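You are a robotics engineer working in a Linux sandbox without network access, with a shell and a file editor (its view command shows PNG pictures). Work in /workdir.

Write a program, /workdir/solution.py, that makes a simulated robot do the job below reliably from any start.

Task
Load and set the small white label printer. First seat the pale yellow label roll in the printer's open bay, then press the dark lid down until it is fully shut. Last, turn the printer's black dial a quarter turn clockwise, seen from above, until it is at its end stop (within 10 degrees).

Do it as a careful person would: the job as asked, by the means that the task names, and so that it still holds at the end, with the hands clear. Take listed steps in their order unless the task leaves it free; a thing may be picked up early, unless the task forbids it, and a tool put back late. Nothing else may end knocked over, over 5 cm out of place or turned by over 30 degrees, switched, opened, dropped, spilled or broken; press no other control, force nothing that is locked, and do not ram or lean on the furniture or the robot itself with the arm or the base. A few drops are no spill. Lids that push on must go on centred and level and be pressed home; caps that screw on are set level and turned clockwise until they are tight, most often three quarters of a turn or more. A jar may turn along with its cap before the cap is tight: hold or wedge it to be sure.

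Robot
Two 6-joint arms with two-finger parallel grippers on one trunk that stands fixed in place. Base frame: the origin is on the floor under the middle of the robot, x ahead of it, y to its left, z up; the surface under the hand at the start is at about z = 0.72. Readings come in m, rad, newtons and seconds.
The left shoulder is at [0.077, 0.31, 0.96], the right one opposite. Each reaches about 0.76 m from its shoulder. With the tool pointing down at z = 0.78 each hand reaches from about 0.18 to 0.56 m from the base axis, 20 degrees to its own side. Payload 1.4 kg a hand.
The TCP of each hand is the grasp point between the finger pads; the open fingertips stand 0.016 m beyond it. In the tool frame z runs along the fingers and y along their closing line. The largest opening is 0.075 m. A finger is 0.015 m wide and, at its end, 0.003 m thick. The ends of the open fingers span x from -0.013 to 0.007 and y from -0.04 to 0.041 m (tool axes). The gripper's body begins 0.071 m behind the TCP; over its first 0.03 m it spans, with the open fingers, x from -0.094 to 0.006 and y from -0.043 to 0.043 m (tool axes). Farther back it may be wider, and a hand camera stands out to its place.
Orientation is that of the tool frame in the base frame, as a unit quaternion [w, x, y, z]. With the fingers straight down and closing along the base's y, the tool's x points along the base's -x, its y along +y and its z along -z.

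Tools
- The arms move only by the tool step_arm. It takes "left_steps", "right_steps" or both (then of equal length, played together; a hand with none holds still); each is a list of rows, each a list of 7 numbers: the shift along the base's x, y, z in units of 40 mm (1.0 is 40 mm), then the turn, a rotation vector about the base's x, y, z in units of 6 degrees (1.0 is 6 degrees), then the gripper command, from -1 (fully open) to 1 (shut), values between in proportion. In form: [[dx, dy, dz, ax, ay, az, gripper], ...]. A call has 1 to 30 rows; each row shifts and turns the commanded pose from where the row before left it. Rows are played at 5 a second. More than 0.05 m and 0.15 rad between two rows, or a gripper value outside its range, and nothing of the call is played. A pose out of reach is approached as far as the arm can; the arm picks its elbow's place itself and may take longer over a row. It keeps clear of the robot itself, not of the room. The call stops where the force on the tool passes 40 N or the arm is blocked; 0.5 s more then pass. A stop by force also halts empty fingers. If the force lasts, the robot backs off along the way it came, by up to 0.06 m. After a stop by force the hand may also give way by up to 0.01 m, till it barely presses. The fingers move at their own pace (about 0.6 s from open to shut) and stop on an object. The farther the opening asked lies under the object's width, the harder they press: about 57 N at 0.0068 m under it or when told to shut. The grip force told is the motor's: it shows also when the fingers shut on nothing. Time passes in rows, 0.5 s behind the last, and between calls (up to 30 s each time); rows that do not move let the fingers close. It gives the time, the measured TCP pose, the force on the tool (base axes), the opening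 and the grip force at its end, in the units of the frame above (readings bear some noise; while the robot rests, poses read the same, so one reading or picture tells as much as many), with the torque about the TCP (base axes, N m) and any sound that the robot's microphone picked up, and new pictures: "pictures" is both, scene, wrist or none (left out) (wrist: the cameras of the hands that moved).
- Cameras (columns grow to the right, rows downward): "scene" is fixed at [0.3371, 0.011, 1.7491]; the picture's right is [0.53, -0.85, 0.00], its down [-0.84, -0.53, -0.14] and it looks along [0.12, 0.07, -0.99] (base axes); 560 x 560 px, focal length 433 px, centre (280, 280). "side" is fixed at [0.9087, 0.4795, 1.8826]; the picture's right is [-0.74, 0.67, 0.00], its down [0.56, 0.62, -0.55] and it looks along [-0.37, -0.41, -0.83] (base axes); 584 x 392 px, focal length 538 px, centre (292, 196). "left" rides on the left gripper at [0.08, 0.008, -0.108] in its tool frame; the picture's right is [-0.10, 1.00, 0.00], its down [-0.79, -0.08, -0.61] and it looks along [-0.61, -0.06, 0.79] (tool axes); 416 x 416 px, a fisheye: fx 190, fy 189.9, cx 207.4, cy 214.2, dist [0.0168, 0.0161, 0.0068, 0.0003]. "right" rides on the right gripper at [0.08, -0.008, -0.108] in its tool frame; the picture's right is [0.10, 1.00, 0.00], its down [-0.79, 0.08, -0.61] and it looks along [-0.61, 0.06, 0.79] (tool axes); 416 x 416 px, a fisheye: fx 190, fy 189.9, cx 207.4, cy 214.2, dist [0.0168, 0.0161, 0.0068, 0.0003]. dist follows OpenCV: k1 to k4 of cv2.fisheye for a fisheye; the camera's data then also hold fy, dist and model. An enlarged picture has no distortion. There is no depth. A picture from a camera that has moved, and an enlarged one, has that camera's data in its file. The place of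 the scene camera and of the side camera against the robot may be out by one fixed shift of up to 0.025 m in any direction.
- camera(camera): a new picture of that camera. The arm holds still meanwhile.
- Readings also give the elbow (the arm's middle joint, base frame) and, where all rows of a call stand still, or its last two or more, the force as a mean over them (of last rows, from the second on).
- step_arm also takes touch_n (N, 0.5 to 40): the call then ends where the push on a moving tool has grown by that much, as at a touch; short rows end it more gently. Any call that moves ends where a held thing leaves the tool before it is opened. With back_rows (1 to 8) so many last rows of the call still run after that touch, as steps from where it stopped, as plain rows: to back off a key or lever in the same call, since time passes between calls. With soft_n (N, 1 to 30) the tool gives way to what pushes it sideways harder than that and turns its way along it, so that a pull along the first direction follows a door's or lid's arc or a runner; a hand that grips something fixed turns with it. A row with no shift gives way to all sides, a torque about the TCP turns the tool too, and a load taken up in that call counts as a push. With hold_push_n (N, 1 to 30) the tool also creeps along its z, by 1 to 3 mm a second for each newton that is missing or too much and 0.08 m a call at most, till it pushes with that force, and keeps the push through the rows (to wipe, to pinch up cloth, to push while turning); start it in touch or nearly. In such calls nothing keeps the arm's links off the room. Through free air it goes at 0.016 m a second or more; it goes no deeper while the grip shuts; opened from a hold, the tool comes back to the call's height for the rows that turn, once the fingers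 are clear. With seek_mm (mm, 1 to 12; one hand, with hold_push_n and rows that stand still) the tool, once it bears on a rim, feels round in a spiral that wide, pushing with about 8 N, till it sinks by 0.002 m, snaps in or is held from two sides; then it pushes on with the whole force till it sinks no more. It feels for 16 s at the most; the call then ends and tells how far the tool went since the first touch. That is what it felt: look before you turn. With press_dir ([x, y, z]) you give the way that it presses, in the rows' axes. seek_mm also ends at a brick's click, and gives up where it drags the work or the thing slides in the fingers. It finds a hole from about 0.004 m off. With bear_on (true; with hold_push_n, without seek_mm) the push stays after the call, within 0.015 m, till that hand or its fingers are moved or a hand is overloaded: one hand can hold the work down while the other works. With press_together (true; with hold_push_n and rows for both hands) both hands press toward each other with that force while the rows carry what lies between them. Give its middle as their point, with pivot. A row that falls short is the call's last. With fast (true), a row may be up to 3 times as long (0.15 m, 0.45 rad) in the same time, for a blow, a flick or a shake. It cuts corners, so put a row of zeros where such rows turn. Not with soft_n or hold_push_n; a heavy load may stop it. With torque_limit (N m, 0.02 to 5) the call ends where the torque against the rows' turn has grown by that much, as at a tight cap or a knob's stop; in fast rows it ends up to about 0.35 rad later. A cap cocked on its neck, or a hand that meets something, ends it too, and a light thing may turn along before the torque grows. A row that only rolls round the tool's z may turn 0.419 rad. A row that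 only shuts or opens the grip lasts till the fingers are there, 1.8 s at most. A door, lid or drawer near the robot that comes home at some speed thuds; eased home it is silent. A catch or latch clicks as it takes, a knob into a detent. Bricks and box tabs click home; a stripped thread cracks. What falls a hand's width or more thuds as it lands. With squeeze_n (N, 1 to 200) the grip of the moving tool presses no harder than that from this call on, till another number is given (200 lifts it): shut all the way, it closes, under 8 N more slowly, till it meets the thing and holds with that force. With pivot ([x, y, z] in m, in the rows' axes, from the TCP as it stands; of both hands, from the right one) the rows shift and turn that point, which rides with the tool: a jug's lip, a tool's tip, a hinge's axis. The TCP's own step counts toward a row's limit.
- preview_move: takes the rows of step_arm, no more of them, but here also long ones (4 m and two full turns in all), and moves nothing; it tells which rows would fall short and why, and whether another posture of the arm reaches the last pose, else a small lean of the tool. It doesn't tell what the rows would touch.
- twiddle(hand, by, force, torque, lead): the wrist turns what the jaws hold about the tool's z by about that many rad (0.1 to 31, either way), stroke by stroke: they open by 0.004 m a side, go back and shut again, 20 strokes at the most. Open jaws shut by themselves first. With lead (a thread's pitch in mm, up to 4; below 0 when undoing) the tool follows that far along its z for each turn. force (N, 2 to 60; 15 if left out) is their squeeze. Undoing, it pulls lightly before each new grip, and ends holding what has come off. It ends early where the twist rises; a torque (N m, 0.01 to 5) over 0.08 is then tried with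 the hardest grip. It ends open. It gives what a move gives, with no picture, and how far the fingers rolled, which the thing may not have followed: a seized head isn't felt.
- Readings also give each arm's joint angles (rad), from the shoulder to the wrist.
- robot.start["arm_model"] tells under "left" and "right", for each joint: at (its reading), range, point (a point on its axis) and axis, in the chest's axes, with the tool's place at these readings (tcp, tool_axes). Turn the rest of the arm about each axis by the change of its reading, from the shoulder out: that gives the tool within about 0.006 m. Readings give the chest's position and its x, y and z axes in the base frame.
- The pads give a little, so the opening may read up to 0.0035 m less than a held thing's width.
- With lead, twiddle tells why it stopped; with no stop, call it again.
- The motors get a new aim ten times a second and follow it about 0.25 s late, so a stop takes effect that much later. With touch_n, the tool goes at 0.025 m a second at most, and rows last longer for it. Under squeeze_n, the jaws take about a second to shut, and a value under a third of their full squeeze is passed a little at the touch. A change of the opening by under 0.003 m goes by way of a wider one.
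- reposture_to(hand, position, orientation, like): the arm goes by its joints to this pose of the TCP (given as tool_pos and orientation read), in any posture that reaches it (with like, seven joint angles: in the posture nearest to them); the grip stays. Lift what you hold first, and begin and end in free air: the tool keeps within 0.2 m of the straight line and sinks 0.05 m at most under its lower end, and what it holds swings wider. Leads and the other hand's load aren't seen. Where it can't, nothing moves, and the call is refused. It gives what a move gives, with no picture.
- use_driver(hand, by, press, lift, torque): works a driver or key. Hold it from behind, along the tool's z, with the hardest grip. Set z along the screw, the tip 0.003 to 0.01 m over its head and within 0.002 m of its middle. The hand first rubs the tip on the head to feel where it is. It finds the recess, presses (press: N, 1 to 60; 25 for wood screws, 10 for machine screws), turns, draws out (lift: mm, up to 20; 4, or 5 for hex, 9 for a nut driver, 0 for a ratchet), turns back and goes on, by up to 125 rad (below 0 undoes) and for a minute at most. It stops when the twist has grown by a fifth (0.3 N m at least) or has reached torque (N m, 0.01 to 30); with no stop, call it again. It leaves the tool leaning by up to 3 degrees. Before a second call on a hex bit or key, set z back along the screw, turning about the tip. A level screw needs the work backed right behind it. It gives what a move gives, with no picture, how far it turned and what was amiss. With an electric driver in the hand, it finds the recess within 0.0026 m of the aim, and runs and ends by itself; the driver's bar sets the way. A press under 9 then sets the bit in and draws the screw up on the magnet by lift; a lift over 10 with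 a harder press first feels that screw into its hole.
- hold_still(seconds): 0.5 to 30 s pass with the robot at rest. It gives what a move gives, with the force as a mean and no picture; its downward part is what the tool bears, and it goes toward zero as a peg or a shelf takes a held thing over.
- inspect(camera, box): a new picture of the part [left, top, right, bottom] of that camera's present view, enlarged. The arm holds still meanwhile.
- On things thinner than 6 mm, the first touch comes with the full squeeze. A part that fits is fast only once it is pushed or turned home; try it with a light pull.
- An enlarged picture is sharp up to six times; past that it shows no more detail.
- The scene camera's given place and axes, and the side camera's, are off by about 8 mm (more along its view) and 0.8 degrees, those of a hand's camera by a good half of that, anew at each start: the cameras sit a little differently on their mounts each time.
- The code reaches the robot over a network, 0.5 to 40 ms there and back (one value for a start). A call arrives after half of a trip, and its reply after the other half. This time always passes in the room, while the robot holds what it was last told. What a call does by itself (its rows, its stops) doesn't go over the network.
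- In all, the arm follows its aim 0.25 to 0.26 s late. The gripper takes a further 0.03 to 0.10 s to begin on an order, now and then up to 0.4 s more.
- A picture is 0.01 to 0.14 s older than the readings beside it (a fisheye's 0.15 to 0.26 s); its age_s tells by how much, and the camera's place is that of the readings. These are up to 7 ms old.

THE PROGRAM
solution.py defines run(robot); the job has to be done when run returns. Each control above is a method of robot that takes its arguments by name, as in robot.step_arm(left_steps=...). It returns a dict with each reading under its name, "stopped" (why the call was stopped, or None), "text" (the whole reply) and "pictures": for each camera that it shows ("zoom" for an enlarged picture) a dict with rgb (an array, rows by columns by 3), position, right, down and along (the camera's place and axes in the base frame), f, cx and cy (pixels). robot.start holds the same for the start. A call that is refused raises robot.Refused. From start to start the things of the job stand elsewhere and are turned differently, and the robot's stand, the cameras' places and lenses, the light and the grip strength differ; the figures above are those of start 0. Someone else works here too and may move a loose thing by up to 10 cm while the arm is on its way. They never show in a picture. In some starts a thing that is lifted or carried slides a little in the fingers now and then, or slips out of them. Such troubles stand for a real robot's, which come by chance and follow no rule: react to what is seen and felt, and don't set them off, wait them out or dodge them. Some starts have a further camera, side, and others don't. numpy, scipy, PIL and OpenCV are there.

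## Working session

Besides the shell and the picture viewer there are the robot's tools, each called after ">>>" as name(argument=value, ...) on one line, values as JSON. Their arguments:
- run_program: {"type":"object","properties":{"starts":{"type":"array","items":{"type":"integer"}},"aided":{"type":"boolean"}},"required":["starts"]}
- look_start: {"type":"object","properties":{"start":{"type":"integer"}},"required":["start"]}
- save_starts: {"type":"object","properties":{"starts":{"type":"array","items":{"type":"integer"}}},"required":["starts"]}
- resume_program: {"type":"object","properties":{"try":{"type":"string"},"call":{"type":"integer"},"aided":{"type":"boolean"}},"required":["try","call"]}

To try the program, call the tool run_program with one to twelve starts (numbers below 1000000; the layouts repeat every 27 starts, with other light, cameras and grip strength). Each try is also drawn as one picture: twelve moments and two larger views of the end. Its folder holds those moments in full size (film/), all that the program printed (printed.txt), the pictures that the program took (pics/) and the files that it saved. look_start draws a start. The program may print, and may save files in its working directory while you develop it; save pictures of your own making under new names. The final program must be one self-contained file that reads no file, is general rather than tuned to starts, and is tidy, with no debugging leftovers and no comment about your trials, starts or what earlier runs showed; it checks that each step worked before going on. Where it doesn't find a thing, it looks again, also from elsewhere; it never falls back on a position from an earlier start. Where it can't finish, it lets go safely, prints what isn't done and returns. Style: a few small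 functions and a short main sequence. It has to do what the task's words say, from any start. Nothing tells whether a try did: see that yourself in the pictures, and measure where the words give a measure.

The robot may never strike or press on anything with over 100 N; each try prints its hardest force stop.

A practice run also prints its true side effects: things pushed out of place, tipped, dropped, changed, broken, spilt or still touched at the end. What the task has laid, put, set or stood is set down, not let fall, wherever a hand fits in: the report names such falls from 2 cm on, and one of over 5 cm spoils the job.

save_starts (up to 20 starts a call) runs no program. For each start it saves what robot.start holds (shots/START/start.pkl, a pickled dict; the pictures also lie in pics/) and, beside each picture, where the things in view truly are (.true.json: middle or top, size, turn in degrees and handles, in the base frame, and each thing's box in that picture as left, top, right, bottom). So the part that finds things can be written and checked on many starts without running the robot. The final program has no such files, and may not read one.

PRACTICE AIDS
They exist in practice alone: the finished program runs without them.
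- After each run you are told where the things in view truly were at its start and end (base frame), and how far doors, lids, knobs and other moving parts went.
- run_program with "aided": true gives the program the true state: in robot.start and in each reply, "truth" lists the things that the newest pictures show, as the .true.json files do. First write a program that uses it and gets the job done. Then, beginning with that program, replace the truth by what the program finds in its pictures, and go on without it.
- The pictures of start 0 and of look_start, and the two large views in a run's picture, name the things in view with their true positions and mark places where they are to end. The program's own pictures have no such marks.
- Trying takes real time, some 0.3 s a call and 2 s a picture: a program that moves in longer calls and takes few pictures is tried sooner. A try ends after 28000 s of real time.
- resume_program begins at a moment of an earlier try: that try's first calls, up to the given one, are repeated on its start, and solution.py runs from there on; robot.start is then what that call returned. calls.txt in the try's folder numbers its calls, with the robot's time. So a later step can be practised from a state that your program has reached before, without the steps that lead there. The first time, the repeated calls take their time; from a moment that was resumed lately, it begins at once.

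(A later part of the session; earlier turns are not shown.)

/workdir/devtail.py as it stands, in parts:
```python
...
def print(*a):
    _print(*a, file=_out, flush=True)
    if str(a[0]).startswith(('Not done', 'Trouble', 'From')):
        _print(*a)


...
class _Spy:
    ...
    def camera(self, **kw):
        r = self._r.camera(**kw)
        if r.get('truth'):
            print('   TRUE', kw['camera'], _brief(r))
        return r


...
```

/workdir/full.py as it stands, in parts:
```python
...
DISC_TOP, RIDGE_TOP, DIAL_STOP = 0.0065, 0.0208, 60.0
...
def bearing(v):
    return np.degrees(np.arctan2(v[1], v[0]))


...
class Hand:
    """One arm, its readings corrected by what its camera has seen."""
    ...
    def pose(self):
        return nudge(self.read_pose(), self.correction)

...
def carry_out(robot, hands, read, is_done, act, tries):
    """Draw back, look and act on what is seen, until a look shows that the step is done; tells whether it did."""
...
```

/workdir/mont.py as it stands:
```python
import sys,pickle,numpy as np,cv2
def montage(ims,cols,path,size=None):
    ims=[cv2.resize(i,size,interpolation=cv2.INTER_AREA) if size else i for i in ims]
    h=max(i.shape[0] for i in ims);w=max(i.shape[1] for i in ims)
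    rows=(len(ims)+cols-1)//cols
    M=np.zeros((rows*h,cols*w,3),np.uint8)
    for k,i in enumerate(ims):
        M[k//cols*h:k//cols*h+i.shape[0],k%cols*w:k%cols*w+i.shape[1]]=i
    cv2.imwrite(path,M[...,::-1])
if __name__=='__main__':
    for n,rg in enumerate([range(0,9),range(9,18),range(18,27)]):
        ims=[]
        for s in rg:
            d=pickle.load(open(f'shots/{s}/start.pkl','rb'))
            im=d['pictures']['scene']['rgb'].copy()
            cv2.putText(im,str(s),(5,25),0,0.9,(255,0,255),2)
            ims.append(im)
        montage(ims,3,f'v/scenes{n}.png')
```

>>> run_program(starts=[1025,1026,1027,1028,1029,1030,1031,1032,1033,1034,1035,1039])

```text
start 1025: the program ran to its end; ended at 221 s after 76 calls; force stops 0; side effects: none; picture: runs/030_start1025/film.png
truly, at the start (base frame, m): label roll middle [0.573, 0.204, 0.742], turned 101.0 degrees; label roll bay top [0.501, -0.076, 0.732], turned -135.0 degrees; label roll lid middle [0.545, -0.121, 0.855], turned to 105.0 degrees (shut 0.0, open 105.0); price dial middle [0.455, 0.005, 0.777], turned to -30.0 degrees (shut -60.0, open 60.0); print key middle [0.408, -0.037, 0.777], slid to -0.0 (shut 0.0, open 0.002); parcel middle [0.382, -0.269, 0.755], turned -138.0 degrees; price label printer middle [0.475, -0.05, 0.759], turned -135.0 degrees; marker pen middle [0.253, -0.358, 0.729], turned -60.0 degrees; price label printer cord middle [0.539, -0.145, 0.751]; price label printer plug middle [0.558, -0.191, 0.741], turned -135.0 degrees; pen pot middle [0.334, -0.444, 0.769], turned -135.0 degrees
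truly, at the end (base frame, m): label roll middle [0.5, -0.078, 0.754], turned 58.0 degrees; label roll lid middle [0.497, -0.074, 0.801], turned to -0.0 degrees (shut 0.0, open 105.0); price dial middle [0.455, 0.005, 0.777], turned to 60.0 degrees (shut -60.0, open 60.0); marker pen middle [0.253, -0.358, 0.729], turned -60.0 degrees; pen pot middle [0.334, -0.444, 0.769], turned -135.0 degrees; parcel middle [0.382, -0.269, 0.755], turned -138.0 degrees; empty tape core middle [0.474, -0.403, 0.73], turned -135.0 degrees; embossing lever middle [0.486, -0.542, 0.797], turned to -30.0 degrees (shut -30.0, open 0.0); memo block middle [0.536, -0.352, 0.731], turned -138.0 degrees; print key middle [0.408, -0.036, 0.777], slid to -0.0 (shut 0.0, open 0.002); embossing press middle [0.476, -0.532, 0.743], turned -135.0 degrees; price label printer plug middle [0.558, -0.191, 0.741], turned -134.0 degrees; price label printer cord middle [0.538, -0.146, 0.751]; till zero key middle [0.249, -0.716, 0.823], slid to -0.0 (shut 0.0, open 0.002); price label printer middle [0.474, -0.051, 0.759], turned -136.0 degrees
truly, parts that move: label roll lid turns from 0 (shut) to 105 (open) degrees: 105 at the start, -0 to 105 on the way, -0 at the end; price dial turns from -60 (shut) to 60 (open) degrees: -30 at the start, -30.4 to 60 on the way, 60 at the end; print key slides from 0 (shut) to 2 (open) mm: -0 at the start, -0 to -0 on the way, -0 at the end; embossing lever turns from -30 (shut) to 0 (open) degrees: -30 at the start, -30 to -30 on the way, -30 at the end; spray bottle trigger turns from 0 (shut) to 20 (open) degrees: -0 at the start, -0 to -0 on the way, -0 at the end; shopping basket right handle turns from 90 (shut) to -12 (open) degrees: 90 at the start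, 90 to 90 on the way, 90 at the end; till zero key slides from 0 (shut) to 2 (open) mm: -0 at the start, -0 to -0 on the way, -0 at the end
Trouble: the roll is not where it was
Done: the roll is seated, the lid is shut and the dial is at its stop.

start 1026: the program ran to its end; ended at 189 s after 65 calls; force stops 0; side effects: none; picture: runs/030_start1026/film.png
truly, at the start (base frame, m): label roll middle [0.571, 0.151, 0.742], turned 135.0 degrees; label roll bay top [0.571, -0.076, 0.732], turned -135.0 degrees; label roll lid middle [0.616, -0.121, 0.855], turned to 105.0 degrees (shut 0.0, open 105.0); price dial middle [0.525, 0.005, 0.777], turned to -30.0 degrees (shut -60.0, open 60.0); print key middle [0.479, -0.037, 0.777], slid to -0.0 (shut 0.0, open 0.002); parcel middle [0.453, -0.269, 0.755], turned -138.0 degrees; marker pen middle [0.323, -0.358, 0.729], turned -60.0 degrees; price label printer middle [0.546, -0.05, 0.759], turned -135.0 degrees; pen pot middle [0.405, -0.444, 0.769], turned -135.0 degrees; price label printer plug middle [0.629, -0.191, 0.741], turned -135.0 degrees; empty tape core middle [0.545, -0.403, 0.73], turned -135.0 degrees
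truly, at the end (base frame, m): label roll middle [0.575, -0.082, 0.754], turned 107.0 degrees; label roll bay top [0.571, -0.076, 0.732], turned -135.0 degrees; label roll lid middle [0.569, -0.073, 0.801], turned to -0.0 degrees (shut 0.0, open 105.0); price dial middle [0.525, 0.005, 0.777], turned to 57.9 degrees (shut -60.0, open 60.0); marker pen middle [0.323, -0.358, 0.729], turned -60.0 degrees; pen pot middle [0.405, -0.444, 0.769], turned -135.0 degrees; parcel middle [0.453, -0.269, 0.755], turned -138.0 degrees; empty tape core middle [0.545, -0.403, 0.73], turned -135.0 degrees; embossing lever middle [0.557, -0.542, 0.797], turned to -30.0 degrees (shut -30.0, open 0.0); till zero key middle [0.32, -0.716, 0.823], slid to -0.0 (shut 0.0, open 0.002); print key middle [0.479, -0.037, 0.777], slid to -0.0 (shut 0.0, open 0.002)
truly, parts that move: label roll lid turns from 0 (shut) to 105 (open) degrees: 105 at the start, -0 to 105 on the way, -0 at the end; price dial turns from -60 (shut) to 60 (open) degrees: -30 at the start, -31.9 to 60 on the way, 57.9 at the end; print key slides from 0 (shut) to 2 (open) mm: -0 at the start, -0 to -0 on the way, -0 at the end; embossing lever turns from -30 (shut) to 0 (open) degrees: -30 at the start, -30 to -30 on the way, -30 at the end; till zero key slides from 0 (shut) to 2 (open) mm: -0 at the start, -0 to -0 on the way, -0 at the end; sealer arm turns from -18 (shut) to 0 (open) degrees: -18 at the start, -18 to -18 on the way, -18 at the end
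Done: the roll is seated, the lid is shut and the dial is at its stop.

start 1027: the program ran to its end; ended at 237 s after 84 calls; force stops 0; side effects: none; picture: runs/030_start1027/film.png
truly, at the start (base frame, m): label roll middle [0.577, 0.112, 0.742], turned -136.0 degrees; label roll bay top [0.571, -0.076, 0.732], turned -135.0 degrees; label roll lid middle [0.616, -0.121, 0.855], turned to 105.0 degrees (shut 0.0, open 105.0); price dial middle [0.525, 0.005, 0.777], turned to -30.0 degrees (shut -60.0, open 60.0); parcel middle [0.453, -0.269, 0.755], turned -138.0 degrees; print key middle [0.479, -0.037, 0.777], slid to -0.0 (shut 0.0, open 0.002); marker pen middle [0.323, -0.358, 0.729], turned -60.0 degrees; price label printer middle [0.546, -0.051, 0.759], turned -135.0 degrees; pen pot middle [0.404, -0.444, 0.769], turned -135.0 degrees; price label printer cord middle [0.61, -0.145, 0.751]; price label printer plug middle [0.629, -0.191, 0.741], turned -135.0 degrees
truly, at the end (base frame, m): label roll middle [0.574, -0.078, 0.754], turned -159.0 degrees; label roll lid middle [0.569, -0.074, 0.801], turned to -0.0 degrees (shut 0.0, open 105.0); price dial middle [0.525, 0.005, 0.777], turned to 60.0 degrees (shut -60.0, open 60.0); marker pen middle [0.323, -0.358, 0.729], turned -60.0 degrees; pen pot middle [0.404, -0.444, 0.769], turned -135.0 degrees; parcel middle [0.453, -0.269, 0.755], turned -138.0 degrees; empty tape core middle [0.544, -0.403, 0.73], turned -135.0 degrees; embossing lever middle [0.557, -0.543, 0.797], turned to -30.0 degrees (shut -30.0, open 0.0); print key middle [0.479, -0.037, 0.777], slid to -0.0 (shut 0.0, open 0.002); till zero key middle [0.32, -0.716, 0.823], slid to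 -0.0 (shut 0.0, open 0.002)
truly, parts that move: label roll lid turns from 0 (shut) to 105 (open) degrees: 105 at the start, -0 to 105 on the way, -0 at the end; price dial turns from -60 (shut) to 60 (open) degrees: -30 at the start, -32.1 to 60 on the way, 60 at the end; print key slides from 0 (shut) to 2 (open) mm: -0 at the start, -0 to -0 on the way, -0 at the end; embossing lever turns from -30 (shut) to 0 (open) degrees: -30 at the start, -30 to -30 on the way, -30 at the end; till zero key slides from 0 (shut) to 2 (open) mm: -0 at the start, -0 to -0 on the way, -0 at the end; sealer arm turns from -18 (shut) to 0 (open) degrees: -18 at the start, -18 to -18 on the way, -18 at the end
Trouble: the roll slipped out of the fingers
Done: the roll is seated, the lid is shut and the dial is at its stop.

start 1028: the program ran to its end; ended at 201 s after 63 calls; force stops 0; side effects: none; picture: runs/030_start1028/film.png
truly, at the start (base frame, m): label roll middle [0.705, 0.166, 0.742], turned -119.0 degrees; label roll bay top [0.607, -0.041, 0.732], turned -135.0 degrees; label roll lid middle [0.651, -0.085, 0.855], turned to 105.0 degrees (shut 0.0, open 105.0); price dial middle [0.561, 0.04, 0.777], turned to -30.0 degrees (shut -60.0, open 60.0); print key middle [0.514, -0.002, 0.777], slid to -0.0 (shut 0.0, open 0.002); parcel middle [0.488, -0.233, 0.755], turned -138.0 degrees; marker pen middle [0.359, -0.323, 0.729], turned -60.0 degrees; price label printer middle [0.581, -0.015, 0.759], turned -135.0 degrees
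truly, at the end (base frame, m): label roll middle [0.607, -0.038, 0.754], turned -152.0 degrees; label roll bay top [0.606, -0.042, 0.732], turned -135.0 degrees; label roll lid middle [0.604, -0.039, 0.801], turned to -0.0 degrees (shut 0.0, open 105.0); price dial middle [0.561, 0.04, 0.777], turned to 58.4 degrees (shut -60.0, open 60.0); marker pen middle [0.359, -0.323, 0.729], turned -60.0 degrees; pen pot middle [0.44, -0.409, 0.769], turned -135.0 degrees; parcel middle [0.488, -0.233, 0.755], turned -138.0 degrees; till zero key middle [0.355, -0.68, 0.823], slid to -0.0 (shut 0.0, open 0.002); empty tape core middle [0.58, -0.368, 0.73], turned -135.0 degrees; till one key middle [0.377, -0.702, 0.823], slid to -0.0 (shut 0.0, open 0.002); embossing lever middle [0.592, -0.507, 0.797], turned to -30.0 degrees (shut -30.0, open 0.0); till cash key middle [0.313, -0.723, 0.823], slid to -0.0 (shut 0.0, open 0.002); till two key middle [0.356, -0.723, 0.823], slid to -0.0 (shut 0.0, open 0.002)
truly, parts that move: label roll lid turns from 0 (shut) to 105 (open) degrees: 105 at the start, -0 to 105 on the way, -0 at the end; price dial turns from -60 (shut) to 60 (open) degrees: -30 at the start, -30 to 60 on the way, 58.4 at the end; print key slides from 0 (shut) to 2 (open) mm: -0 at the start, -0 to -0 on the way, -0 at the end; embossing lever turns from -30 (shut) to 0 (open) degrees: -30 at the start, -30 to -30 on the way, -30 at the end; spray bottle trigger turns from 0 (shut) to 20 (open) degrees: -0 at the start, -0 to -0 on the way, -0 at the end; till zero key slides from 0 (shut) to 2 (open) mm: -0 at the start, -0 to -0 on the way, -0 at the end; till one key slides from 0 (shut) to 2 (open) mm: -0 at the start, -0 to -0 on the way, -0 at the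 end; till cash key slides from 0 (shut) to 2 (open) mm: -0 at the start, -0 to -0 on the way, -0 at the end
Done: the roll is seated, the lid is shut and the dial is at its stop.

start 1029: the program ran to its end; ended at 331 s after 110 calls; force stops 0; side effects: none; picture: runs/030_start1029/film.png
truly, at the start (base frame, m): label roll middle [0.614, 0.219, 0.742], turned -36.0 degrees; label roll bay top [0.571, -0.076, 0.732], turned -135.0 degrees; label roll lid middle [0.616, -0.121, 0.855], turned to 105.0 degrees (shut 0.0, open 105.0); price dial middle [0.525, 0.005, 0.777], turned to -30.0 degrees (shut -60.0, open 60.0); print key middle [0.479, -0.037, 0.777], slid to -0.0 (shut 0.0, open 0.002); parcel middle [0.453, -0.269, 0.755], turned -138.0 degrees; marker pen middle [0.323, -0.358, 0.729], turned -60.0 degrees; price label printer middle [0.546, -0.05, 0.759], turned -135.0 degrees; price label printer cord middle [0.61, -0.145, 0.751]; pen pot middle [0.405, -0.444, 0.769], turned -135.0 degrees; price label printer plug middle [0.629, -0.191, 0.741], turned -135.0 degrees; empty tape core middle [0.545, -0.403, 0.73], turned -135.0 degrees
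truly, at the end (base frame, m): label roll middle [0.57, -0.077, 0.754], turned -63.0 degrees; label roll lid middle [0.569, -0.073, 0.801], turned to -0.0 degrees (shut 0.0, open 105.0); price dial middle [0.525, 0.005, 0.777], turned to 59.3 degrees (shut -60.0, open 60.0); marker pen middle [0.323, -0.358, 0.729], turned -60.0 degrees; pen pot middle [0.405, -0.444, 0.769], turned -135.0 degrees; parcel middle [0.453, -0.269, 0.755], turned -138.0 degrees; empty tape core middle [0.545, -0.403, 0.73], turned -135.0 degrees; embossing lever middle [0.557, -0.542, 0.797], turned to -30.0 degrees (shut -30.0, open 0.0); till zero key middle [0.32, -0.716, 0.823], slid to -0.0 (shut 0.0, open 0.002); print key middle [0.479, -0.037, 0.777], slid to -0.0 (shut 0.0, open 0.002)
truly, parts that move: label roll lid turns from 0 (shut) to 105 (open) degrees: 105 at the start, -0 to 105 on the way, -0 at the end; price dial turns from -60 (shut) to 60 (open) degrees: -30 at the start, -30.3 to 60 on the way, 59.3 at the end; print key slides from 0 (shut) to 2 (open) mm: -0 at the start, -0 to -0 on the way, -0 at the end; embossing lever turns from -30 (shut) to 0 (open) degrees: -30 at the start, -30 to -30 on the way, -30 at the end; till zero key slides from 0 (shut) to 2 (open) mm: -0 at the start, -0 to -0 on the way, -0 at the end; spray bottle trigger turns from 0 (shut) to 20 (open) degrees: -0 at the start, -0 to -0 on the way, -0 at the end; shopping basket right handle turns from 90 (shut) to -12 (open) degrees: 90 at the start, 90 to 90 on the way, 90 at the end; sealer arm turns from -18 (shut) to 0 (open) degrees: -18 at the start, -18 to -18 on the way, -18 at the end
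Trouble: the roll is not where it was
Trouble: the fingers did not get astride the dial's ridge
Done: the roll is seated, the lid is shut and the dial is at its stop.

start 1030: the program ran to its end; ended at 337 s after 112 calls; force stops 0; side effects: none; picture: runs/030_start1030/film.png
truly, at the start (base frame, m): label roll middle [0.567, 0.134, 0.742], turned 117.0 degrees; label roll bay top [0.571, -0.147, 0.732], turned -135.0 degrees; label roll lid middle [0.616, -0.192, 0.855], turned to 105.0 degrees (shut 0.0, open 105.0); price dial middle [0.525, -0.066, 0.777], turned to -30.0 degrees (shut -60.0, open 60.0); print key middle [0.479, -0.108, 0.777], slid to -0.0 (shut 0.0, open 0.002); parcel middle [0.453, -0.339, 0.755], turned -138.0 degrees; marker pen middle [0.323, -0.429, 0.729], turned -60.0 degrees; price label printer middle [0.546, -0.121, 0.759], turned -135.0 degrees; price label printer cord middle [0.61, -0.215, 0.751]; pen pot middle [0.404, -0.515, 0.769], turned -135.0 degrees; price label printer plug middle [0.629, -0.262, 0.741], turned -135.0 degrees; empty tape core middle [0.544, -0.474, 0.73], turned -135.0 degrees; memo block middle [0.607, -0.423, 0.731], turned -138.0 degrees
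truly, at the end (base frame, m): label roll middle [0.575, -0.143, 0.754], turned 44.0 degrees; label roll lid middle [0.569, -0.144, 0.801], turned to -0.0 degrees (shut 0.0, open 105.0); price dial middle [0.525, -0.066, 0.777], turned to 58.7 degrees (shut -60.0, open 60.0); marker pen middle [0.323, -0.429, 0.729], turned -60.0 degrees; parcel middle [0.453, -0.339, 0.755], turned -138.0 degrees; pen pot middle [0.404, -0.515, 0.769], turned -135.0 degrees; print key middle [0.479, -0.108, 0.777], slid to -0.0 (shut 0.0, open 0.002); empty tape core middle [0.544, -0.474, 0.73], turned -135.0 degrees
truly, parts that move: label roll lid turns from 0 (shut) to 105 (open) degrees: 105 at the start, -0 to 105 on the way, -0 at the end; price dial turns from -60 (shut) to 60 (open) degrees: -30 at the start, -30 to 60 on the way, 58.7 at the end; print key slides from 0 (shut) to 2 (open) mm: -0 at the start, -0 to -0 on the way, -0 at the end; spray bottle trigger turns from 0 (shut) to 20 (open) degrees: -0 at the start, -0 to -0 on the way, -0 at the end; sealer arm turns from -18 (shut) to 0 (open) degrees: -18 at the start, -18 to -18 on the way, -18 at the end
Trouble: the roll is not where it was
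Trouble: the fingers did not get astride the dial's ridge
Done: the roll is seated, the lid is shut and the dial is at its stop.

start 1031: the program ran to its end; ended at 191 s after 65 calls; force stops 0; side effects: none; picture: runs/030_start1031/film.png
truly, at the start (base frame, m): label roll middle [0.596, 0.19, 0.742], turned 177.0 degrees; label roll bay top [0.571, -0.076, 0.732], turned -135.0 degrees; label roll lid middle [0.616, -0.121, 0.855], turned to 105.0 degrees (shut 0.0, open 105.0); price dial middle [0.525, 0.005, 0.777], turned to -30.0 degrees (shut -60.0, open 60.0); print key middle [0.479, -0.037, 0.777], slid to -0.0 (shut 0.0, open 0.002); parcel middle [0.453, -0.269, 0.755], turned -138.0 degrees; price label printer middle [0.546, -0.05, 0.759], turned -135.0 degrees; marker pen middle [0.323, -0.358, 0.729], turned -60.0 degrees; pen pot middle [0.405, -0.444, 0.769], turned -135.0 degrees; price label printer plug middle [0.629, -0.191, 0.741], turned -135.0 degrees; empty tape core middle [0.545, -0.403, 0.73], turned -135.0 degrees
truly, at the end (base frame, m): label roll middle [0.543, -0.083, 0.754], turned 144.0 degrees; label roll bay top [0.571, -0.076, 0.732], turned -135.0 degrees; label roll lid middle [0.569, -0.073, 0.801], turned to -0.0 degrees (shut 0.0, open 105.0); price dial middle [0.525, 0.005, 0.777], turned to 60.0 degrees (shut -60.0, open 60.0); marker pen middle [0.323, -0.358, 0.729], turned -60.0 degrees; pen pot middle [0.405, -0.444, 0.769], turned -135.0 degrees; parcel middle [0.453, -0.269, 0.755], turned -138.0 degrees; empty tape core middle [0.545, -0.403, 0.73], turned -135.0 degrees; embossing lever middle [0.557, -0.542, 0.797], turned to -30.0 degrees (shut -30.0, open 0.0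); till zero key middle [0.32, -0.716, 0.823], slid to -0.0 (shut 0.0, open 0.002); print key middle [0.479, -0.037, 0.777], slid to -0.0 (shut 0.0, open 0.002)
truly, parts that move: label roll lid turns from 0 (shut) to 105 (open) degrees: 105 at the start, -0 to 105 on the way, -0 at the end; price dial turns from -60 (shut) to 60 (open) degrees: -30 at the start, -30 to 60 on the way, 60 at the end; print key slides from 0 (shut) to 2 (open) mm: -0 at the start, -0 to -0 on the way, -0 at the end; embossing lever turns from -30 (shut) to 0 (open) degrees: -30 at the start, -30 to -30 on the way, -30 at the end; till zero key slides from 0 (shut) to 2 (open) mm: -0 at the start, -0 to -0 on the way, -0 at the end; spray bottle trigger turns from 0 (shut) to 20 (open) degrees: -0 at the start, -0 to -0 on the way, -0 at the end; sealer arm turns from -18 (shut) to 0 (open) degrees: -18 at the start, -18 to -18 on the way, -18 at the end
Done: the roll is seated, the lid is shut and the dial is at its stop.

start 1032: the program ran to its end; ended at 186 s after 64 calls; force stops 0; side effects: none; picture: runs/030_start1032/film.png
truly, at the start (base frame, m): label roll middle [0.531, 0.1, 0.742], turned 142.0 degrees; label roll bay top [0.536, -0.112, 0.732], turned -135.0 degrees; label roll lid middle [0.58, -0.156, 0.855], turned to 105.0 degrees (shut 0.0, open 105.0); price dial middle [0.49, -0.03, 0.777], turned to -30.0 degrees (shut -60.0, open 60.0); print key middle [0.443, -0.073, 0.777], slid to -0.0 (shut 0.0, open 0.002); parcel middle [0.417, -0.304, 0.755], turned -138.0 degrees; price label printer middle [0.51, -0.086, 0.759], turned -135.0 degrees; marker pen middle [0.288, -0.394, 0.729], turned -60.0 degrees; price label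 printer plug middle [0.594, -0.226, 0.741], turned -135.0 degrees; pen pot middle [0.369, -0.479, 0.769], turned -135.0 degrees; empty tape core middle [0.509, -0.438, 0.73], turned -135.0 degrees; memo block middle [0.571, -0.387, 0.731], turned -138.0 degrees
truly, at the end (base frame, m): label roll middle [0.544, -0.112, 0.754], turned 130.0 degrees; label roll bay top [0.536, -0.112, 0.732], turned -135.0 degrees; label roll lid middle [0.533, -0.109, 0.801], turned to -0.0 degrees (shut 0.0, open 105.0); price dial middle [0.49, -0.03, 0.777], turned to 58.0 degrees (shut -60.0, open 60.0); marker pen middle [0.288, -0.394, 0.729], turned -60.0 degrees; parcel middle [0.417, -0.304, 0.755], turned -138.0 degrees; pen pot middle [0.369, -0.479, 0.769], turned -135.0 degrees; print key middle [0.443, -0.073, 0.777], slid to -0.0 (shut 0.0, open 0.002); empty tape core middle [0.509, -0.438, 0.73], turned -135.0 degrees; embossing lever middle [0.521, -0.578, 0.797], turned to -30.0 degrees (shut -30.0, open 0.0); memo block middle [0.571, -0.387, 0.731], turned -138.0 degrees
truly, parts that move: label roll lid turns from 0 (shut) to 105 (open) degrees: 105 at the start, -0 to 105 on the way, -0 at the end; price dial turns from -60 (shut) to 60 (open) degrees: -30 at the start, -32 to 60 on the way, 58 at the end; print key slides from 0 (shut) to 2 (open) mm: -0 at the start, -0 to -0 on the way, -0 at the end; embossing lever turns from -30 (shut) to 0 (open) degrees: -30 at the start, -30 to -30 on the way, -30 at the end; sealer arm turns from -18 (shut) to 0 (open) degrees: -18 at the start, -18 to -18 on the way, -18 at the end
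Done: the roll is seated, the lid is shut and the dial is at its stop.

start 1033: the program ran to its end; ended at 182 s after 62 calls; force stops 0; side effects: none; picture: runs/030_start1033/film.png
truly, at the start (base frame, m): label roll middle [0.516, 0.17, 0.742], turned -125.0 degrees; label roll bay top [0.536, -0.041, 0.732], turned -135.0 degrees; label roll lid middle [0.58, -0.085, 0.855], turned to 105.0 degrees (shut 0.0, open 105.0); price dial middle [0.49, 0.04, 0.777], turned to -30.0 degrees (shut -60.0, open 60.0); parcel middle [0.417, -0.233, 0.755], turned -138.0 degrees; print key middle [0.443, -0.002, 0.777], slid to -0.0 (shut 0.0, open 0.002); marker pen middle [0.288, -0.323, 0.729], turned -60.0 degrees; price label printer middle [0.51, -0.015, 0.759], turned -135.0 degrees; pen pot middle [0.369, -0.409, 0.769], turned -135.0 degrees; price label printer plug middle [0.594, -0.155, 0.741], turned -135.0 degrees; empty tape core middle [0.509, -0.368, 0.73], turned -135.0 degrees; memo block middle [0.571, -0.317, 0.731], turned -138.0 degrees; memo block middle [0.635, -0.253, 0.731], turned -131.0 degrees
truly, at the end (base frame, m): label roll middle [0.535, -0.04, 0.754], turned -155.0 degrees; label roll bay top [0.535, -0.042, 0.732], turned -136.0 degrees; label roll lid middle [0.532, -0.039, 0.801], turned to -0.0 degrees (shut 0.0, open 105.0); price dial middle [0.491, 0.04, 0.777], turned to 60.0 degrees (shut -60.0, open 60.0); marker pen middle [0.288, -0.323, 0.729], turned -60.0 degrees; pen pot middle [0.369, -0.409, 0.769], turned -135.0 degrees; parcel middle [0.417, -0.233, 0.755], turned -138.0 degrees; empty tape core middle [0.509, -0.368, 0.73], turned -135.0 degrees; embossing lever middle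 [0.521, -0.507, 0.797], turned to -30.0 degrees (shut -30.0, open 0.0); till zero key middle [0.284, -0.68, 0.823], slid to -0.0 (shut 0.0, open 0.002); till one key middle [0.306, -0.702, 0.823], slid to -0.0 (shut 0.0, open 0.002); embossing press middle [0.511, -0.497, 0.743], turned -135.0 degrees; memo block middle [0.571, -0.317, 0.731], turned -138.0 degrees; till cash key middle [0.242, -0.723, 0.823], slid to -0.0 (shut 0.0, open 0.002); till two key middle [0.286, -0.723, 0.823], slid to -0.0 (shut 0.0, open 0.002); print key middle [0.443, -0.001, 0.777], slid to -0.0 (shut 0.0, open 0.002)
truly, parts that move: label roll lid turns from 0 (shut) to 105 (open) degrees: 105 at the start, -0 to 105 on the way, -0 at the end; price dial turns from -60 (shut) to 60 (open) degrees: -30 at the start, -30 to 60 on the way, 60 at the end; print key slides from 0 (shut) to 2 (open) mm: -0 at the start, -0 to -0 on the way, -0 at the end; embossing lever turns from -30 (shut) to 0 (open) degrees: -30 at the start, -30 to -30 on the way, -30 at the end; till zero key slides from 0 (shut) to 2 (open) mm: -0 at the start, -0 to -0 on the way, -0 at the end; till one key slides from 0 (shut) to 2 (open) mm: -0 at the start, -0 to -0 on the way, -0 at the end; till two key slides from 0 (shut) to 2 (open) mm: -0 at the start, -0 to -0 on the way, -0 at the end; till four key slides from 0 (shut) to 2 (open) mm: -0 at the start, -0 to -0 on the way, -0 at the end
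Done: the roll is seated, the lid is shut and the dial is at its stop.

start 1034: the program ran to its end; ended at 233 s after 81 calls; force stops 0; side effects: none; picture: runs/030_start1034/film.png
truly, at the start (base frame, m): label roll middle [0.642, 0.243, 0.742], turned 125.0 degrees; label roll bay top [0.571, -0.076, 0.732], turned -135.0 degrees; label roll lid middle [0.616, -0.121, 0.855], turned to 105.0 degrees (shut 0.0, open 105.0); price dial middle [0.525, 0.005, 0.777], turned to -30.0 degrees (shut -60.0, open 60.0); print key middle [0.479, -0.037, 0.777], slid to -0.0 (shut 0.0, open 0.002); parcel middle [0.453, -0.269, 0.755], turned -138.0 degrees; price label printer middle [0.546, -0.05, 0.759], turned -135.0 degrees; marker pen middle [0.323, -0.358, 0.729], turned -60.0 degrees; price label printer cord middle [0.61, -0.145, 0.751]
truly, at the end (base frame, m): label roll middle [0.579, -0.073, 0.754], turned 94.0 degrees; label roll bay top [0.571, -0.076, 0.732], turned -135.0 degrees; label roll lid middle [0.569, -0.074, 0.801], turned to -0.0 degrees (shut 0.0, open 105.0); price dial middle [0.525, 0.005, 0.777], turned to 58.1 degrees (shut -60.0, open 60.0); marker pen middle [0.323, -0.358, 0.729], turned -60.0 degrees; pen pot middle [0.405, -0.444, 0.769], turned -135.0 degrees; parcel middle [0.453, -0.269, 0.755], turned -138.0 degrees; empty tape core middle [0.545, -0.403, 0.73], turned -135.0 degrees; embossing lever middle [0.557, -0.542, 0.797], turned to -30.0 degrees (shut -30.0, open 0.0); till zero key middle [0.32, -0.716, 0.823], slid to -0.0 (shut 0.0, open 0.002); print key middle [0.479, -0.037, 0.777], slid to -0.0 (shut 0.0, open 0.002)
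truly, parts that move: label roll lid turns from 0 (shut) to 105 (open) degrees: 105 at the start, -0 to 105 on the way, -0 at the end; price dial turns from -60 (shut) to 60 (open) degrees: -30 at the start, -31 to 60 on the way, 58.1 at the end; print key slides from 0 (shut) to 2 (open) mm: -0 at the start, -0 to -0 on the way, -0 at the end; embossing lever turns from -30 (shut) to 0 (open) degrees: -30 at the start, -30 to -30 on the way, -30 at the end; spray bottle trigger turns from 0 (shut) to 20 (open) degrees: -0 at the start, -0 to -0 on the way, -0 at the end; shopping basket right handle turns from 90 (shut) to -12 (open) degrees: 90 at the start, 90 to 90 on the way, 90 at the end; till zero key slides from 0 (shut) to 2 (open) mm: -0 at the start, -0 to -0 on the way, -0 at the end; sealer arm turns from -18 (shut) to 0 (open) degrees: -18 at the start, -18 to -18 on the way, -18 at the end
Trouble: the roll slipped out of the fingers
Done: the roll is seated, the lid is shut and the dial is at its stop.

start 1035: the program ran to its end; ended at 189 s after 64 calls; force stops 0; side effects: none; picture: runs/030_start1035/film.png
truly, at the start (base frame, m): label roll middle [0.527, 0.053, 0.742], turned -159.0 degrees; label roll bay top [0.607, -0.112, 0.732], turned -135.0 degrees; label roll lid middle [0.651, -0.156, 0.855], turned to 105.0 degrees (shut 0.0, open 105.0); price dial middle [0.561, -0.03, 0.777], turned to -30.0 degrees (shut -60.0, open 60.0); print key middle [0.514, -0.073, 0.777], slid to -0.0 (shut 0.0, open 0.002); parcel middle [0.488, -0.304, 0.755], turned -138.0 degrees; marker pen middle [0.359, -0.394, 0.729], turned -60.0 degrees; price label printer middle [0.581, -0.086, 0.759], turned -135.0 degrees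; pen pot middle [0.44, -0.479, 0.769], turned -135.0 degrees
truly, at the end (base frame, m): label roll middle [0.617, -0.113, 0.754], turned 175.0 degrees; label roll bay top [0.607, -0.112, 0.732], turned -135.0 degrees; label roll lid middle [0.604, -0.109, 0.801], turned to -0.0 degrees (shut 0.0, open 105.0); price dial middle [0.561, -0.03, 0.777], turned to 59.9 degrees (shut -60.0, open 60.0); marker pen middle [0.359, -0.394, 0.729], turned -60.0 degrees; pen pot middle [0.44, -0.479, 0.769], turned -135.0 degrees; parcel middle [0.488, -0.304, 0.755], turned -138.0 degrees; print key middle [0.514, -0.073, 0.777], slid to -0.0 (shut 0.0, open 0.002); empty tape core middle [0.58, -0.438, 0.73], turned -135.0 degrees
truly, parts that move: label roll lid turns from 0 (shut) to 105 (open) degrees: 105 at the start, -0 to 105 on the way, -0 at the end; price dial turns from -60 (shut) to 60 (open) degrees: -30 at the start, -30 to 60 on the way, 59.9 at the end; print key slides from 0 (shut) to 2 (open) mm: -0 at the start, -0 to -0 on the way, -0 at the end; sealer arm turns from -18 (shut) to 0 (open) degrees: -18 at the start, -18 to -18 on the way, -18 at the end
Done: the roll is seated, the lid is shut and the dial is at its stop.

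start 1039: the program ran to its end; ended at 203 s after 69 calls; force stops 0; side effects: none; picture: runs/030_start1039/film.png
truly, at the start (base frame, m): label roll middle [0.575, 0.071, 0.742], turned -141.0 degrees; label roll bay top [0.571, -0.076, 0.732], turned -135.0 degrees; label roll lid middle [0.616, -0.121, 0.855], turned to 105.0 degrees (shut 0.0, open 105.0); price dial middle [0.525, 0.005, 0.777], turned to -30.0 degrees (shut -60.0, open 60.0); print key middle [0.479, -0.037, 0.777], slid to -0.0 (shut 0.0, open 0.002); parcel middle [0.453, -0.269, 0.755], turned -138.0 degrees; price label printer middle [0.546, -0.051, 0.759], turned -135.0 degrees; marker pen middle [0.323, -0.358, 0.729], turned -60.0 degrees
truly, at the end (base frame, m): label roll middle [0.575, -0.076, 0.754], turned 161.0 degrees; label roll bay top [0.571, -0.076, 0.732], turned -135.0 degrees; label roll lid middle [0.569, -0.074, 0.801], turned to -0.0 degrees (shut 0.0, open 105.0); price dial middle [0.525, 0.005, 0.777], turned to 57.6 degrees (shut -60.0, open 60.0); marker pen middle [0.323, -0.358, 0.729], turned -60.0 degrees; pen pot middle [0.404, -0.444, 0.769], turned -135.0 degrees; parcel middle [0.453, -0.269, 0.755], turned -138.0 degrees; empty tape core middle [0.544, -0.403, 0.73], turned -135.0 degrees; embossing lever middle [0.557, -0.543, 0.797], turned to -30.0 degrees (shut -30.0, open 0.0); till zero key middle [0.32, -0.716, 0.823], slid to -0.0 (shut 0.0, open 0.002); print key middle [0.479, -0.037, 0.777], slid to -0.0 (shut 0.0, open 0.002)
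truly, parts that move: label roll lid turns from 0 (shut) to 105 (open) degrees: 105 at the start, -0 to 105 on the way, -0 at the end; price dial turns from -60 (shut) to 60 (open) degrees: -30 at the start, -30 to 60 on the way, 57.6 at the end; print key slides from 0 (shut) to 2 (open) mm: -0 at the start, -0 to -0 on the way, -0 at the end; embossing lever turns from -30 (shut) to 0 (open) degrees: -30 at the start, -30 to -30 on the way, -30 at the end; till zero key slides from 0 (shut) to 2 (open) mm: -0 at the start, -0 to -0 on the way, -0 at the end; sealer arm turns from -18 (shut) to 0 (open) degrees: -18 at the start, -18 to -18 on the way, -18 at the end
Done: the roll is seated, the lid is shut and the dial is at its stop.
```

```bash
cd /workdir && cut -c1-110 runs/030_start1029/calls.txt | sed -n '62,112p'; ls runs/030_start1031/pics | tr '\n' ' '; ls runs/030_start1029/pics | tr '\n' ' '
```

```text
62 185.3 s step_arm
63 186.8 s step_arm
64 188.4 s step_arm
65 189.9 s step_arm
66 191.5 s step_arm
67 193.0 s step_arm
68 194.6 s step_arm
69 196.1 s step_arm
70 197.7 s step_arm
71 200.0 s step_arm
72 202.2 s step_arm
73 207.3 s step_arm
74 207.4 s camera
75 223.8 s inspect
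76 235.4 s step_arm
77 235.4 s camera
78 240.5 s step_arm
79 241.7 s step_arm
80 241.7 s camera
81 244.4 s step_arm
82 245.5 s step_arm
83 246.7 s step_arm
84 247.8 s step_arm
85 249.0 s step_arm
86 251.1 s step_arm
87 255.9 s step_arm
88 255.9 s camera
89 271.6 s inspect
90 283.1 s step_arm
91 283.2 s camera
92 288.2 s step_arm
93 289.4 s step_arm
94 289.4 s camera
95 292.0 s step_arm
96 293.2 s step_arm
97 295.2 s step_arm
98 296.4 s step_arm
99 297.6 s step_arm
100 298.7 s step_arm
101 300.4 s step_arm
102 301.5 s step_arm
103 302.7 s step_arm
104 304.7 s step_arm
105 305.9 s step_arm
106 307.8 s step_arm
107 310.0 s step_arm
108 315.1 s step_arm
109 315.2 s camera
110 331.2 s inspect
000_left.json 000_left.png 000_right.json 000_right.png 000_scene.json 000_scene.png 000_side.json 000_side.png 004_scene.json 004_scene.png 005_zoom.json 005_zoom.png 008_left.json 008_left.png 011_left.json 011_left.png 013_left.json 013_left.png 018_left.json 018_left.png 024_left.json 024_left.png 037_scene.json 037_scene.png 038_zoom.json 038_zoom.png 039_scene.json 039_scene.png 040_zoom.json 040_zoom.png 043_right.json 043_right.png 055_scene.json 055_scene.png 056_zoom.json 056_zoom.png 058_scene.json 058_scene.png 059_zoom.json 059_zoom.png 063_left.json 063_left.png 065_left.json 065_left.png 083_scene.json 083_scene.png 084_zoom.json 084_zoom.png 000_left.json 000_left.png 000_right.json 000_right.png 000_scene.json 000_scene.png 000_side.json 000_side.png 004_scene.json 004_scene.png 005_zoom.json 005_zoom.png 008_left.json 008_left.png 011_left.json 011_left.png 013_left.json 013_left.png 017_scene.json 017_scene.png 018_zoom.json 018_zoom.png 021_left.json 021_left.png 023_left.json 023_left.png 026_left.json 026_left.png 030_left.json 030_left.png 036_left.json 036_left.png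 050_scene.json 050_scene.png 051_zoom.json 051_zoom.png 052_scene.json 052_scene.png 053_zoom.json 053_zoom.png 056_right.json 056_right.png 067_scene.json 067_scene.png 068_zoom.json 068_zoom.png 070_scene.json 070_scene.png 071_zoom.json 071_zoom.png 075_left.json 075_left.png 077_left.json 077_left.png 094_scene.json 094_scene.png 095_zoom.json 095_zoom.png 098_left.json 098_left.png 102_left.json 102_left.png 111_scene.json 111_scene.png 112_zoom.json 112_zoom.png 115_left.json 115_left.png 119_left.json 119_left.png 135_scene.json 135_scene.png 136_zoom.json 136_zoom.png 
```

```bash
cd /workdir && python - <<'E'
import numpy as np,glob
from PIL import Image
from mont import montage
fs=['030_start1031/pics/038_zoom','030_start1031/pics/040_zoom','030_start1031/pics/043_right','030_start1029/pics/071_zoom','030_start1029/pics/095_zoom','030_start1029/pics/112_zoom']
montage([np.array(Image.open(f'runs/{f}.png').convert('RGB')) for f in fs],3,'v/m.png',(420,420))
E
cat full.py devtail.py > dev_solution.py; cp solution.py final_030.py; cp dev_solution.py solution.py
```

```text
(no output)
```

View /workdir/v/m.png

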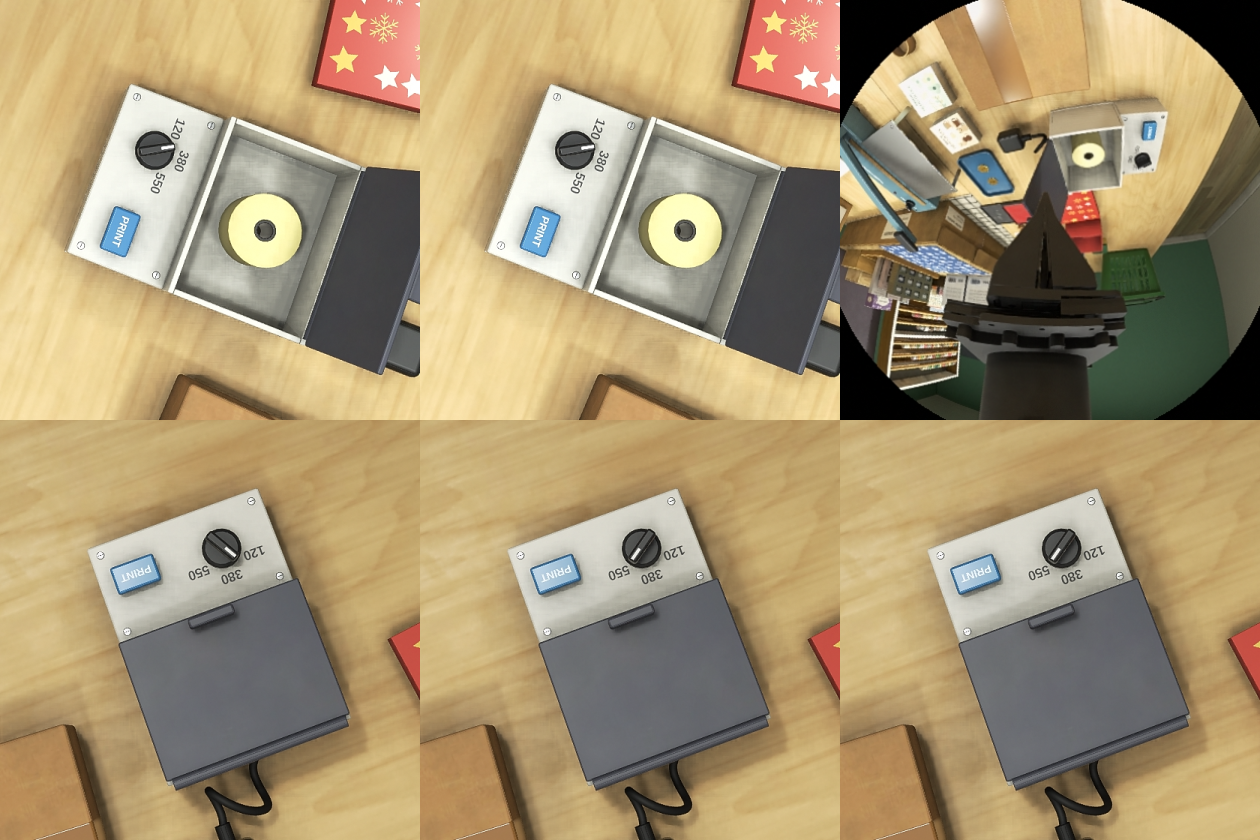

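```bash
cd /workdir && cat > probe_dial.py <<'E'


_turn = turn_dial
_drive2 = Hand.drive


def turn_dial(hands, printer, dial):
    def spy(self, *a, **kw):
        _drive2(self, *a, **kw)
        if self.pose[2, 3] < 0.815:
            r = self.robot._r.camera(camera=self.side)
            now = [t['now'] for t in r['truth'] if t['name'] == 'price dial']
            loc = np.linalg.inv(printer) @ self.pose
            print('DIAL', now, 'hand %.1f lean %.1f' % (180 - bearing(loc[:, 1]) if bearing(loc[:, 1]) > 0 else -180 - bearing(loc[:, 1]), np.degrees(np.arcsin(loc[2, 1]))), 'w %.4f' % self.width)
    Hand.drive = spy
    try:
        _turn(hands, printer, dial)
    finally:
        Hand.drive = _drive2


def run(robot):
    robot = _Spy(robot)
    hands = Hand(robot, 'left'), Hand(robot, 'right')
    carry_out(robot, hands, read_lid, bool, shut_lid, 3)
    carry_out(robot, hands, read_dial, lambda dial: dial > DIAL_STOP - 5, turn_dial, 3)
E
cat full.py devtail.py probe_dial.py > solution.py; python -c "import solution"
```

```text
(no output)
```

>>> run_program(starts=[1029,1030,1003], aided=true)

```text
start 1029: the program ran to its end; ended at 126 s after 49 calls; force stops 0; side effects: none; picture: runs/031_start1029/film.png
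truly, at the start (base frame, m): label roll middle [0.614, 0.219, 0.742], turned -36.0 degrees; label roll bay top [0.571, -0.076, 0.732], turned -135.0 degrees; label roll lid middle [0.616, -0.121, 0.855], turned to 105.0 degrees (shut 0.0, open 105.0); price dial middle [0.525, 0.005, 0.777], turned to -30.0 degrees (shut -60.0, open 60.0); print key middle [0.479, -0.037, 0.777], slid to -0.0 (shut 0.0, open 0.002); parcel middle [0.453, -0.269, 0.755], turned -138.0 degrees; marker pen middle [0.323, -0.358, 0.729], turned -60.0 degrees; price label printer middle [0.546, -0.05, 0.759], turned -135.0 degrees; price label printer cord middle [0.61, -0.145, 0.751]; pen pot middle [0.405, -0.444, 0.769], turned -135.0 degrees; price label printer plug middle [0.629, -0.191, 0.741], turned -135.0 degrees; empty tape core middle [0.545, -0.403, 0.73], turned -135.0 degrees
truly, at the end (base frame, m): label roll middle [0.614, 0.219, 0.742], turned -36.0 degrees; label roll lid middle [0.569, -0.073, 0.801], turned to -0.0 degrees (shut 0.0, open 105.0); price dial middle [0.525, 0.005, 0.777], turned to 60.0 degrees (shut -60.0, open 60.0); marker pen middle [0.323, -0.358, 0.729], turned -60.0 degrees; pen pot middle [0.405, -0.444, 0.769], turned -135.0 degrees; parcel middle [0.453, -0.269, 0.755], turned -138.0 degrees; empty tape core middle [0.545, -0.403, 0.73], turned -135.0 degrees; embossing lever middle [0.557, -0.542, 0.797], turned to -30.0 degrees (shut -30.0, open 0.0); till zero key middle [0.32, -0.716, 0.823], slid to -0.0 (shut 0.0, open 0.002); print key middle [0.479, -0.037, 0.777], slid to -0.0 (shut 0.0, open 0.002)
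truly, parts that move: label roll lid turns from 0 (shut) to 105 (open) degrees: 105 at the start, -0 to 105 on the way, -0 at the end; price dial turns from -60 (shut) to 60 (open) degrees: -30 at the start, -30 to 60 on the way, 60 at the end; print key slides from 0 (shut) to 2 (open) mm: -0 at the start, -0 to -0 on the way, -0 at the end; embossing lever turns from -30 (shut) to 0 (open) degrees: -30 at the start, -30 to -30 on the way, -30 at the end; till zero key slides from 0 (shut) to 2 (open) mm: -0 at the start, -0 to -0 on the way, -0 at the end; sealer arm turns from -18 (shut) to 0 (open) degrees: -18 at the start, -18 to -18 on the way, -18 at the end

start 1030: the program ran to its end; ended at 127 s after 51 calls; force stops 0; side effects: none; picture: runs/031_start1030/film.png
truly, at the start (base frame, m): label roll middle [0.567, 0.134, 0.742], turned 117.0 degrees; label roll bay top [0.571, -0.147, 0.732], turned -135.0 degrees; label roll lid middle [0.616, -0.192, 0.855], turned to 105.0 degrees (shut 0.0, open 105.0); price dial middle [0.525, -0.066, 0.777], turned to -30.0 degrees (shut -60.0, open 60.0); print key middle [0.479, -0.108, 0.777], slid to -0.0 (shut 0.0, open 0.002); parcel middle [0.453, -0.339, 0.755], turned -138.0 degrees; marker pen middle [0.323, -0.429, 0.729], turned -60.0 degrees; price label printer middle [0.546, -0.121, 0.759], turned -135.0 degrees; price label printer cord middle [0.61, -0.215, 0.751]; pen pot middle [0.404, -0.515, 0.769], turned -135.0 degrees; price label printer plug middle [0.629, -0.262, 0.741], turned -135.0 degrees; empty tape core middle [0.544, -0.474, 0.73], turned -135.0 degrees; memo block middle [0.607, -0.423, 0.731], turned -138.0 degrees
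truly, at the end (base frame, m): label roll middle [0.567, 0.134, 0.742], turned 117.0 degrees; label roll lid middle [0.569, -0.144, 0.801], turned to -0.0 degrees (shut 0.0, open 105.0); price dial middle [0.525, -0.066, 0.777], turned to 58.6 degrees (shut -60.0, open 60.0); marker pen middle [0.323, -0.429, 0.729], turned -60.0 degrees; parcel middle [0.453, -0.339, 0.755], turned -138.0 degrees; pen pot middle [0.404, -0.515, 0.769], turned -135.0 degrees; print key middle [0.479, -0.108, 0.777], slid to -0.0 (shut 0.0, open 0.002); empty tape core middle [0.544, -0.474, 0.73], turned -135.0 degrees; price label printer middle [0.546, -0.121, 0.759], turned -135.0 degrees
truly, parts that move: label roll lid turns from 0 (shut) to 105 (open) degrees: 105 at the start, -0 to 105 on the way, -0 at the end; price dial turns from -60 (shut) to 60 (open) degrees: -30 at the start, -30 to 60 on the way, 58.6 at the end; print key slides from 0 (shut) to 2 (open) mm: -0 at the start, -0 to -0 on the way, -0 at the end; sealer arm turns from -18 (shut) to 0 (open) degrees: -18 at the start, -18 to -18 on the way, -18 at the end

start 1003: the program ran to its end; ended at 124 s after 48 calls; force stops 0; side effects: none; picture: runs/031_start1003/film.png
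truly, at the start (base frame, m): label roll middle [0.567, 0.134, 0.742], turned 117.0 degrees; label roll bay top [0.571, -0.147, 0.732], turned -135.0 degrees; label roll lid middle [0.616, -0.192, 0.855], turned to 105.0 degrees (shut 0.0, open 105.0); price dial middle [0.525, -0.066, 0.777], turned to -30.0 degrees (shut -60.0, open 60.0); print key middle [0.479, -0.108, 0.777], slid to -0.0 (shut 0.0, open 0.002); parcel middle [0.453, -0.339, 0.755], turned -138.0 degrees; price label printer middle [0.546, -0.121, 0.759], turned -135.0 degrees; marker pen middle [0.323, -0.429, 0.729], turned -60.0 degrees; price label printer cord middle [0.61, -0.215, 0.751]
truly, at the end (base frame, m): label roll middle [0.567, 0.134, 0.742], turned 117.0 degrees; label roll lid middle [0.569, -0.144, 0.801], turned to -0.0 degrees (shut 0.0, open 105.0); price dial middle [0.525, -0.066, 0.777], turned to 58.8 degrees (shut -60.0, open 60.0); marker pen middle [0.323, -0.429, 0.729], turned -60.0 degrees; parcel middle [0.453, -0.339, 0.755], turned -138.0 degrees; pen pot middle [0.404, -0.515, 0.769], turned -135.0 degrees; print key middle [0.479, -0.108, 0.777], slid to -0.0 (shut 0.0, open 0.002); empty tape core middle [0.544, -0.474, 0.73], turned -135.0 degrees; price label printer middle [0.546, -0.121, 0.759], turned -135.0 degrees
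truly, parts that move: label roll lid turns from 0 (shut) to 105 (open) degrees: 105 at the start, -0 to 105 on the way, -0 at the end; price dial turns from -60 (shut) to 60 (open) degrees: -30 at the start, -30 to 60 on the way, 58.8 at the end; print key slides from 0 (shut) to 2 (open) mm: -0 at the start, -0 to -0 on the way, -0 at the end
```

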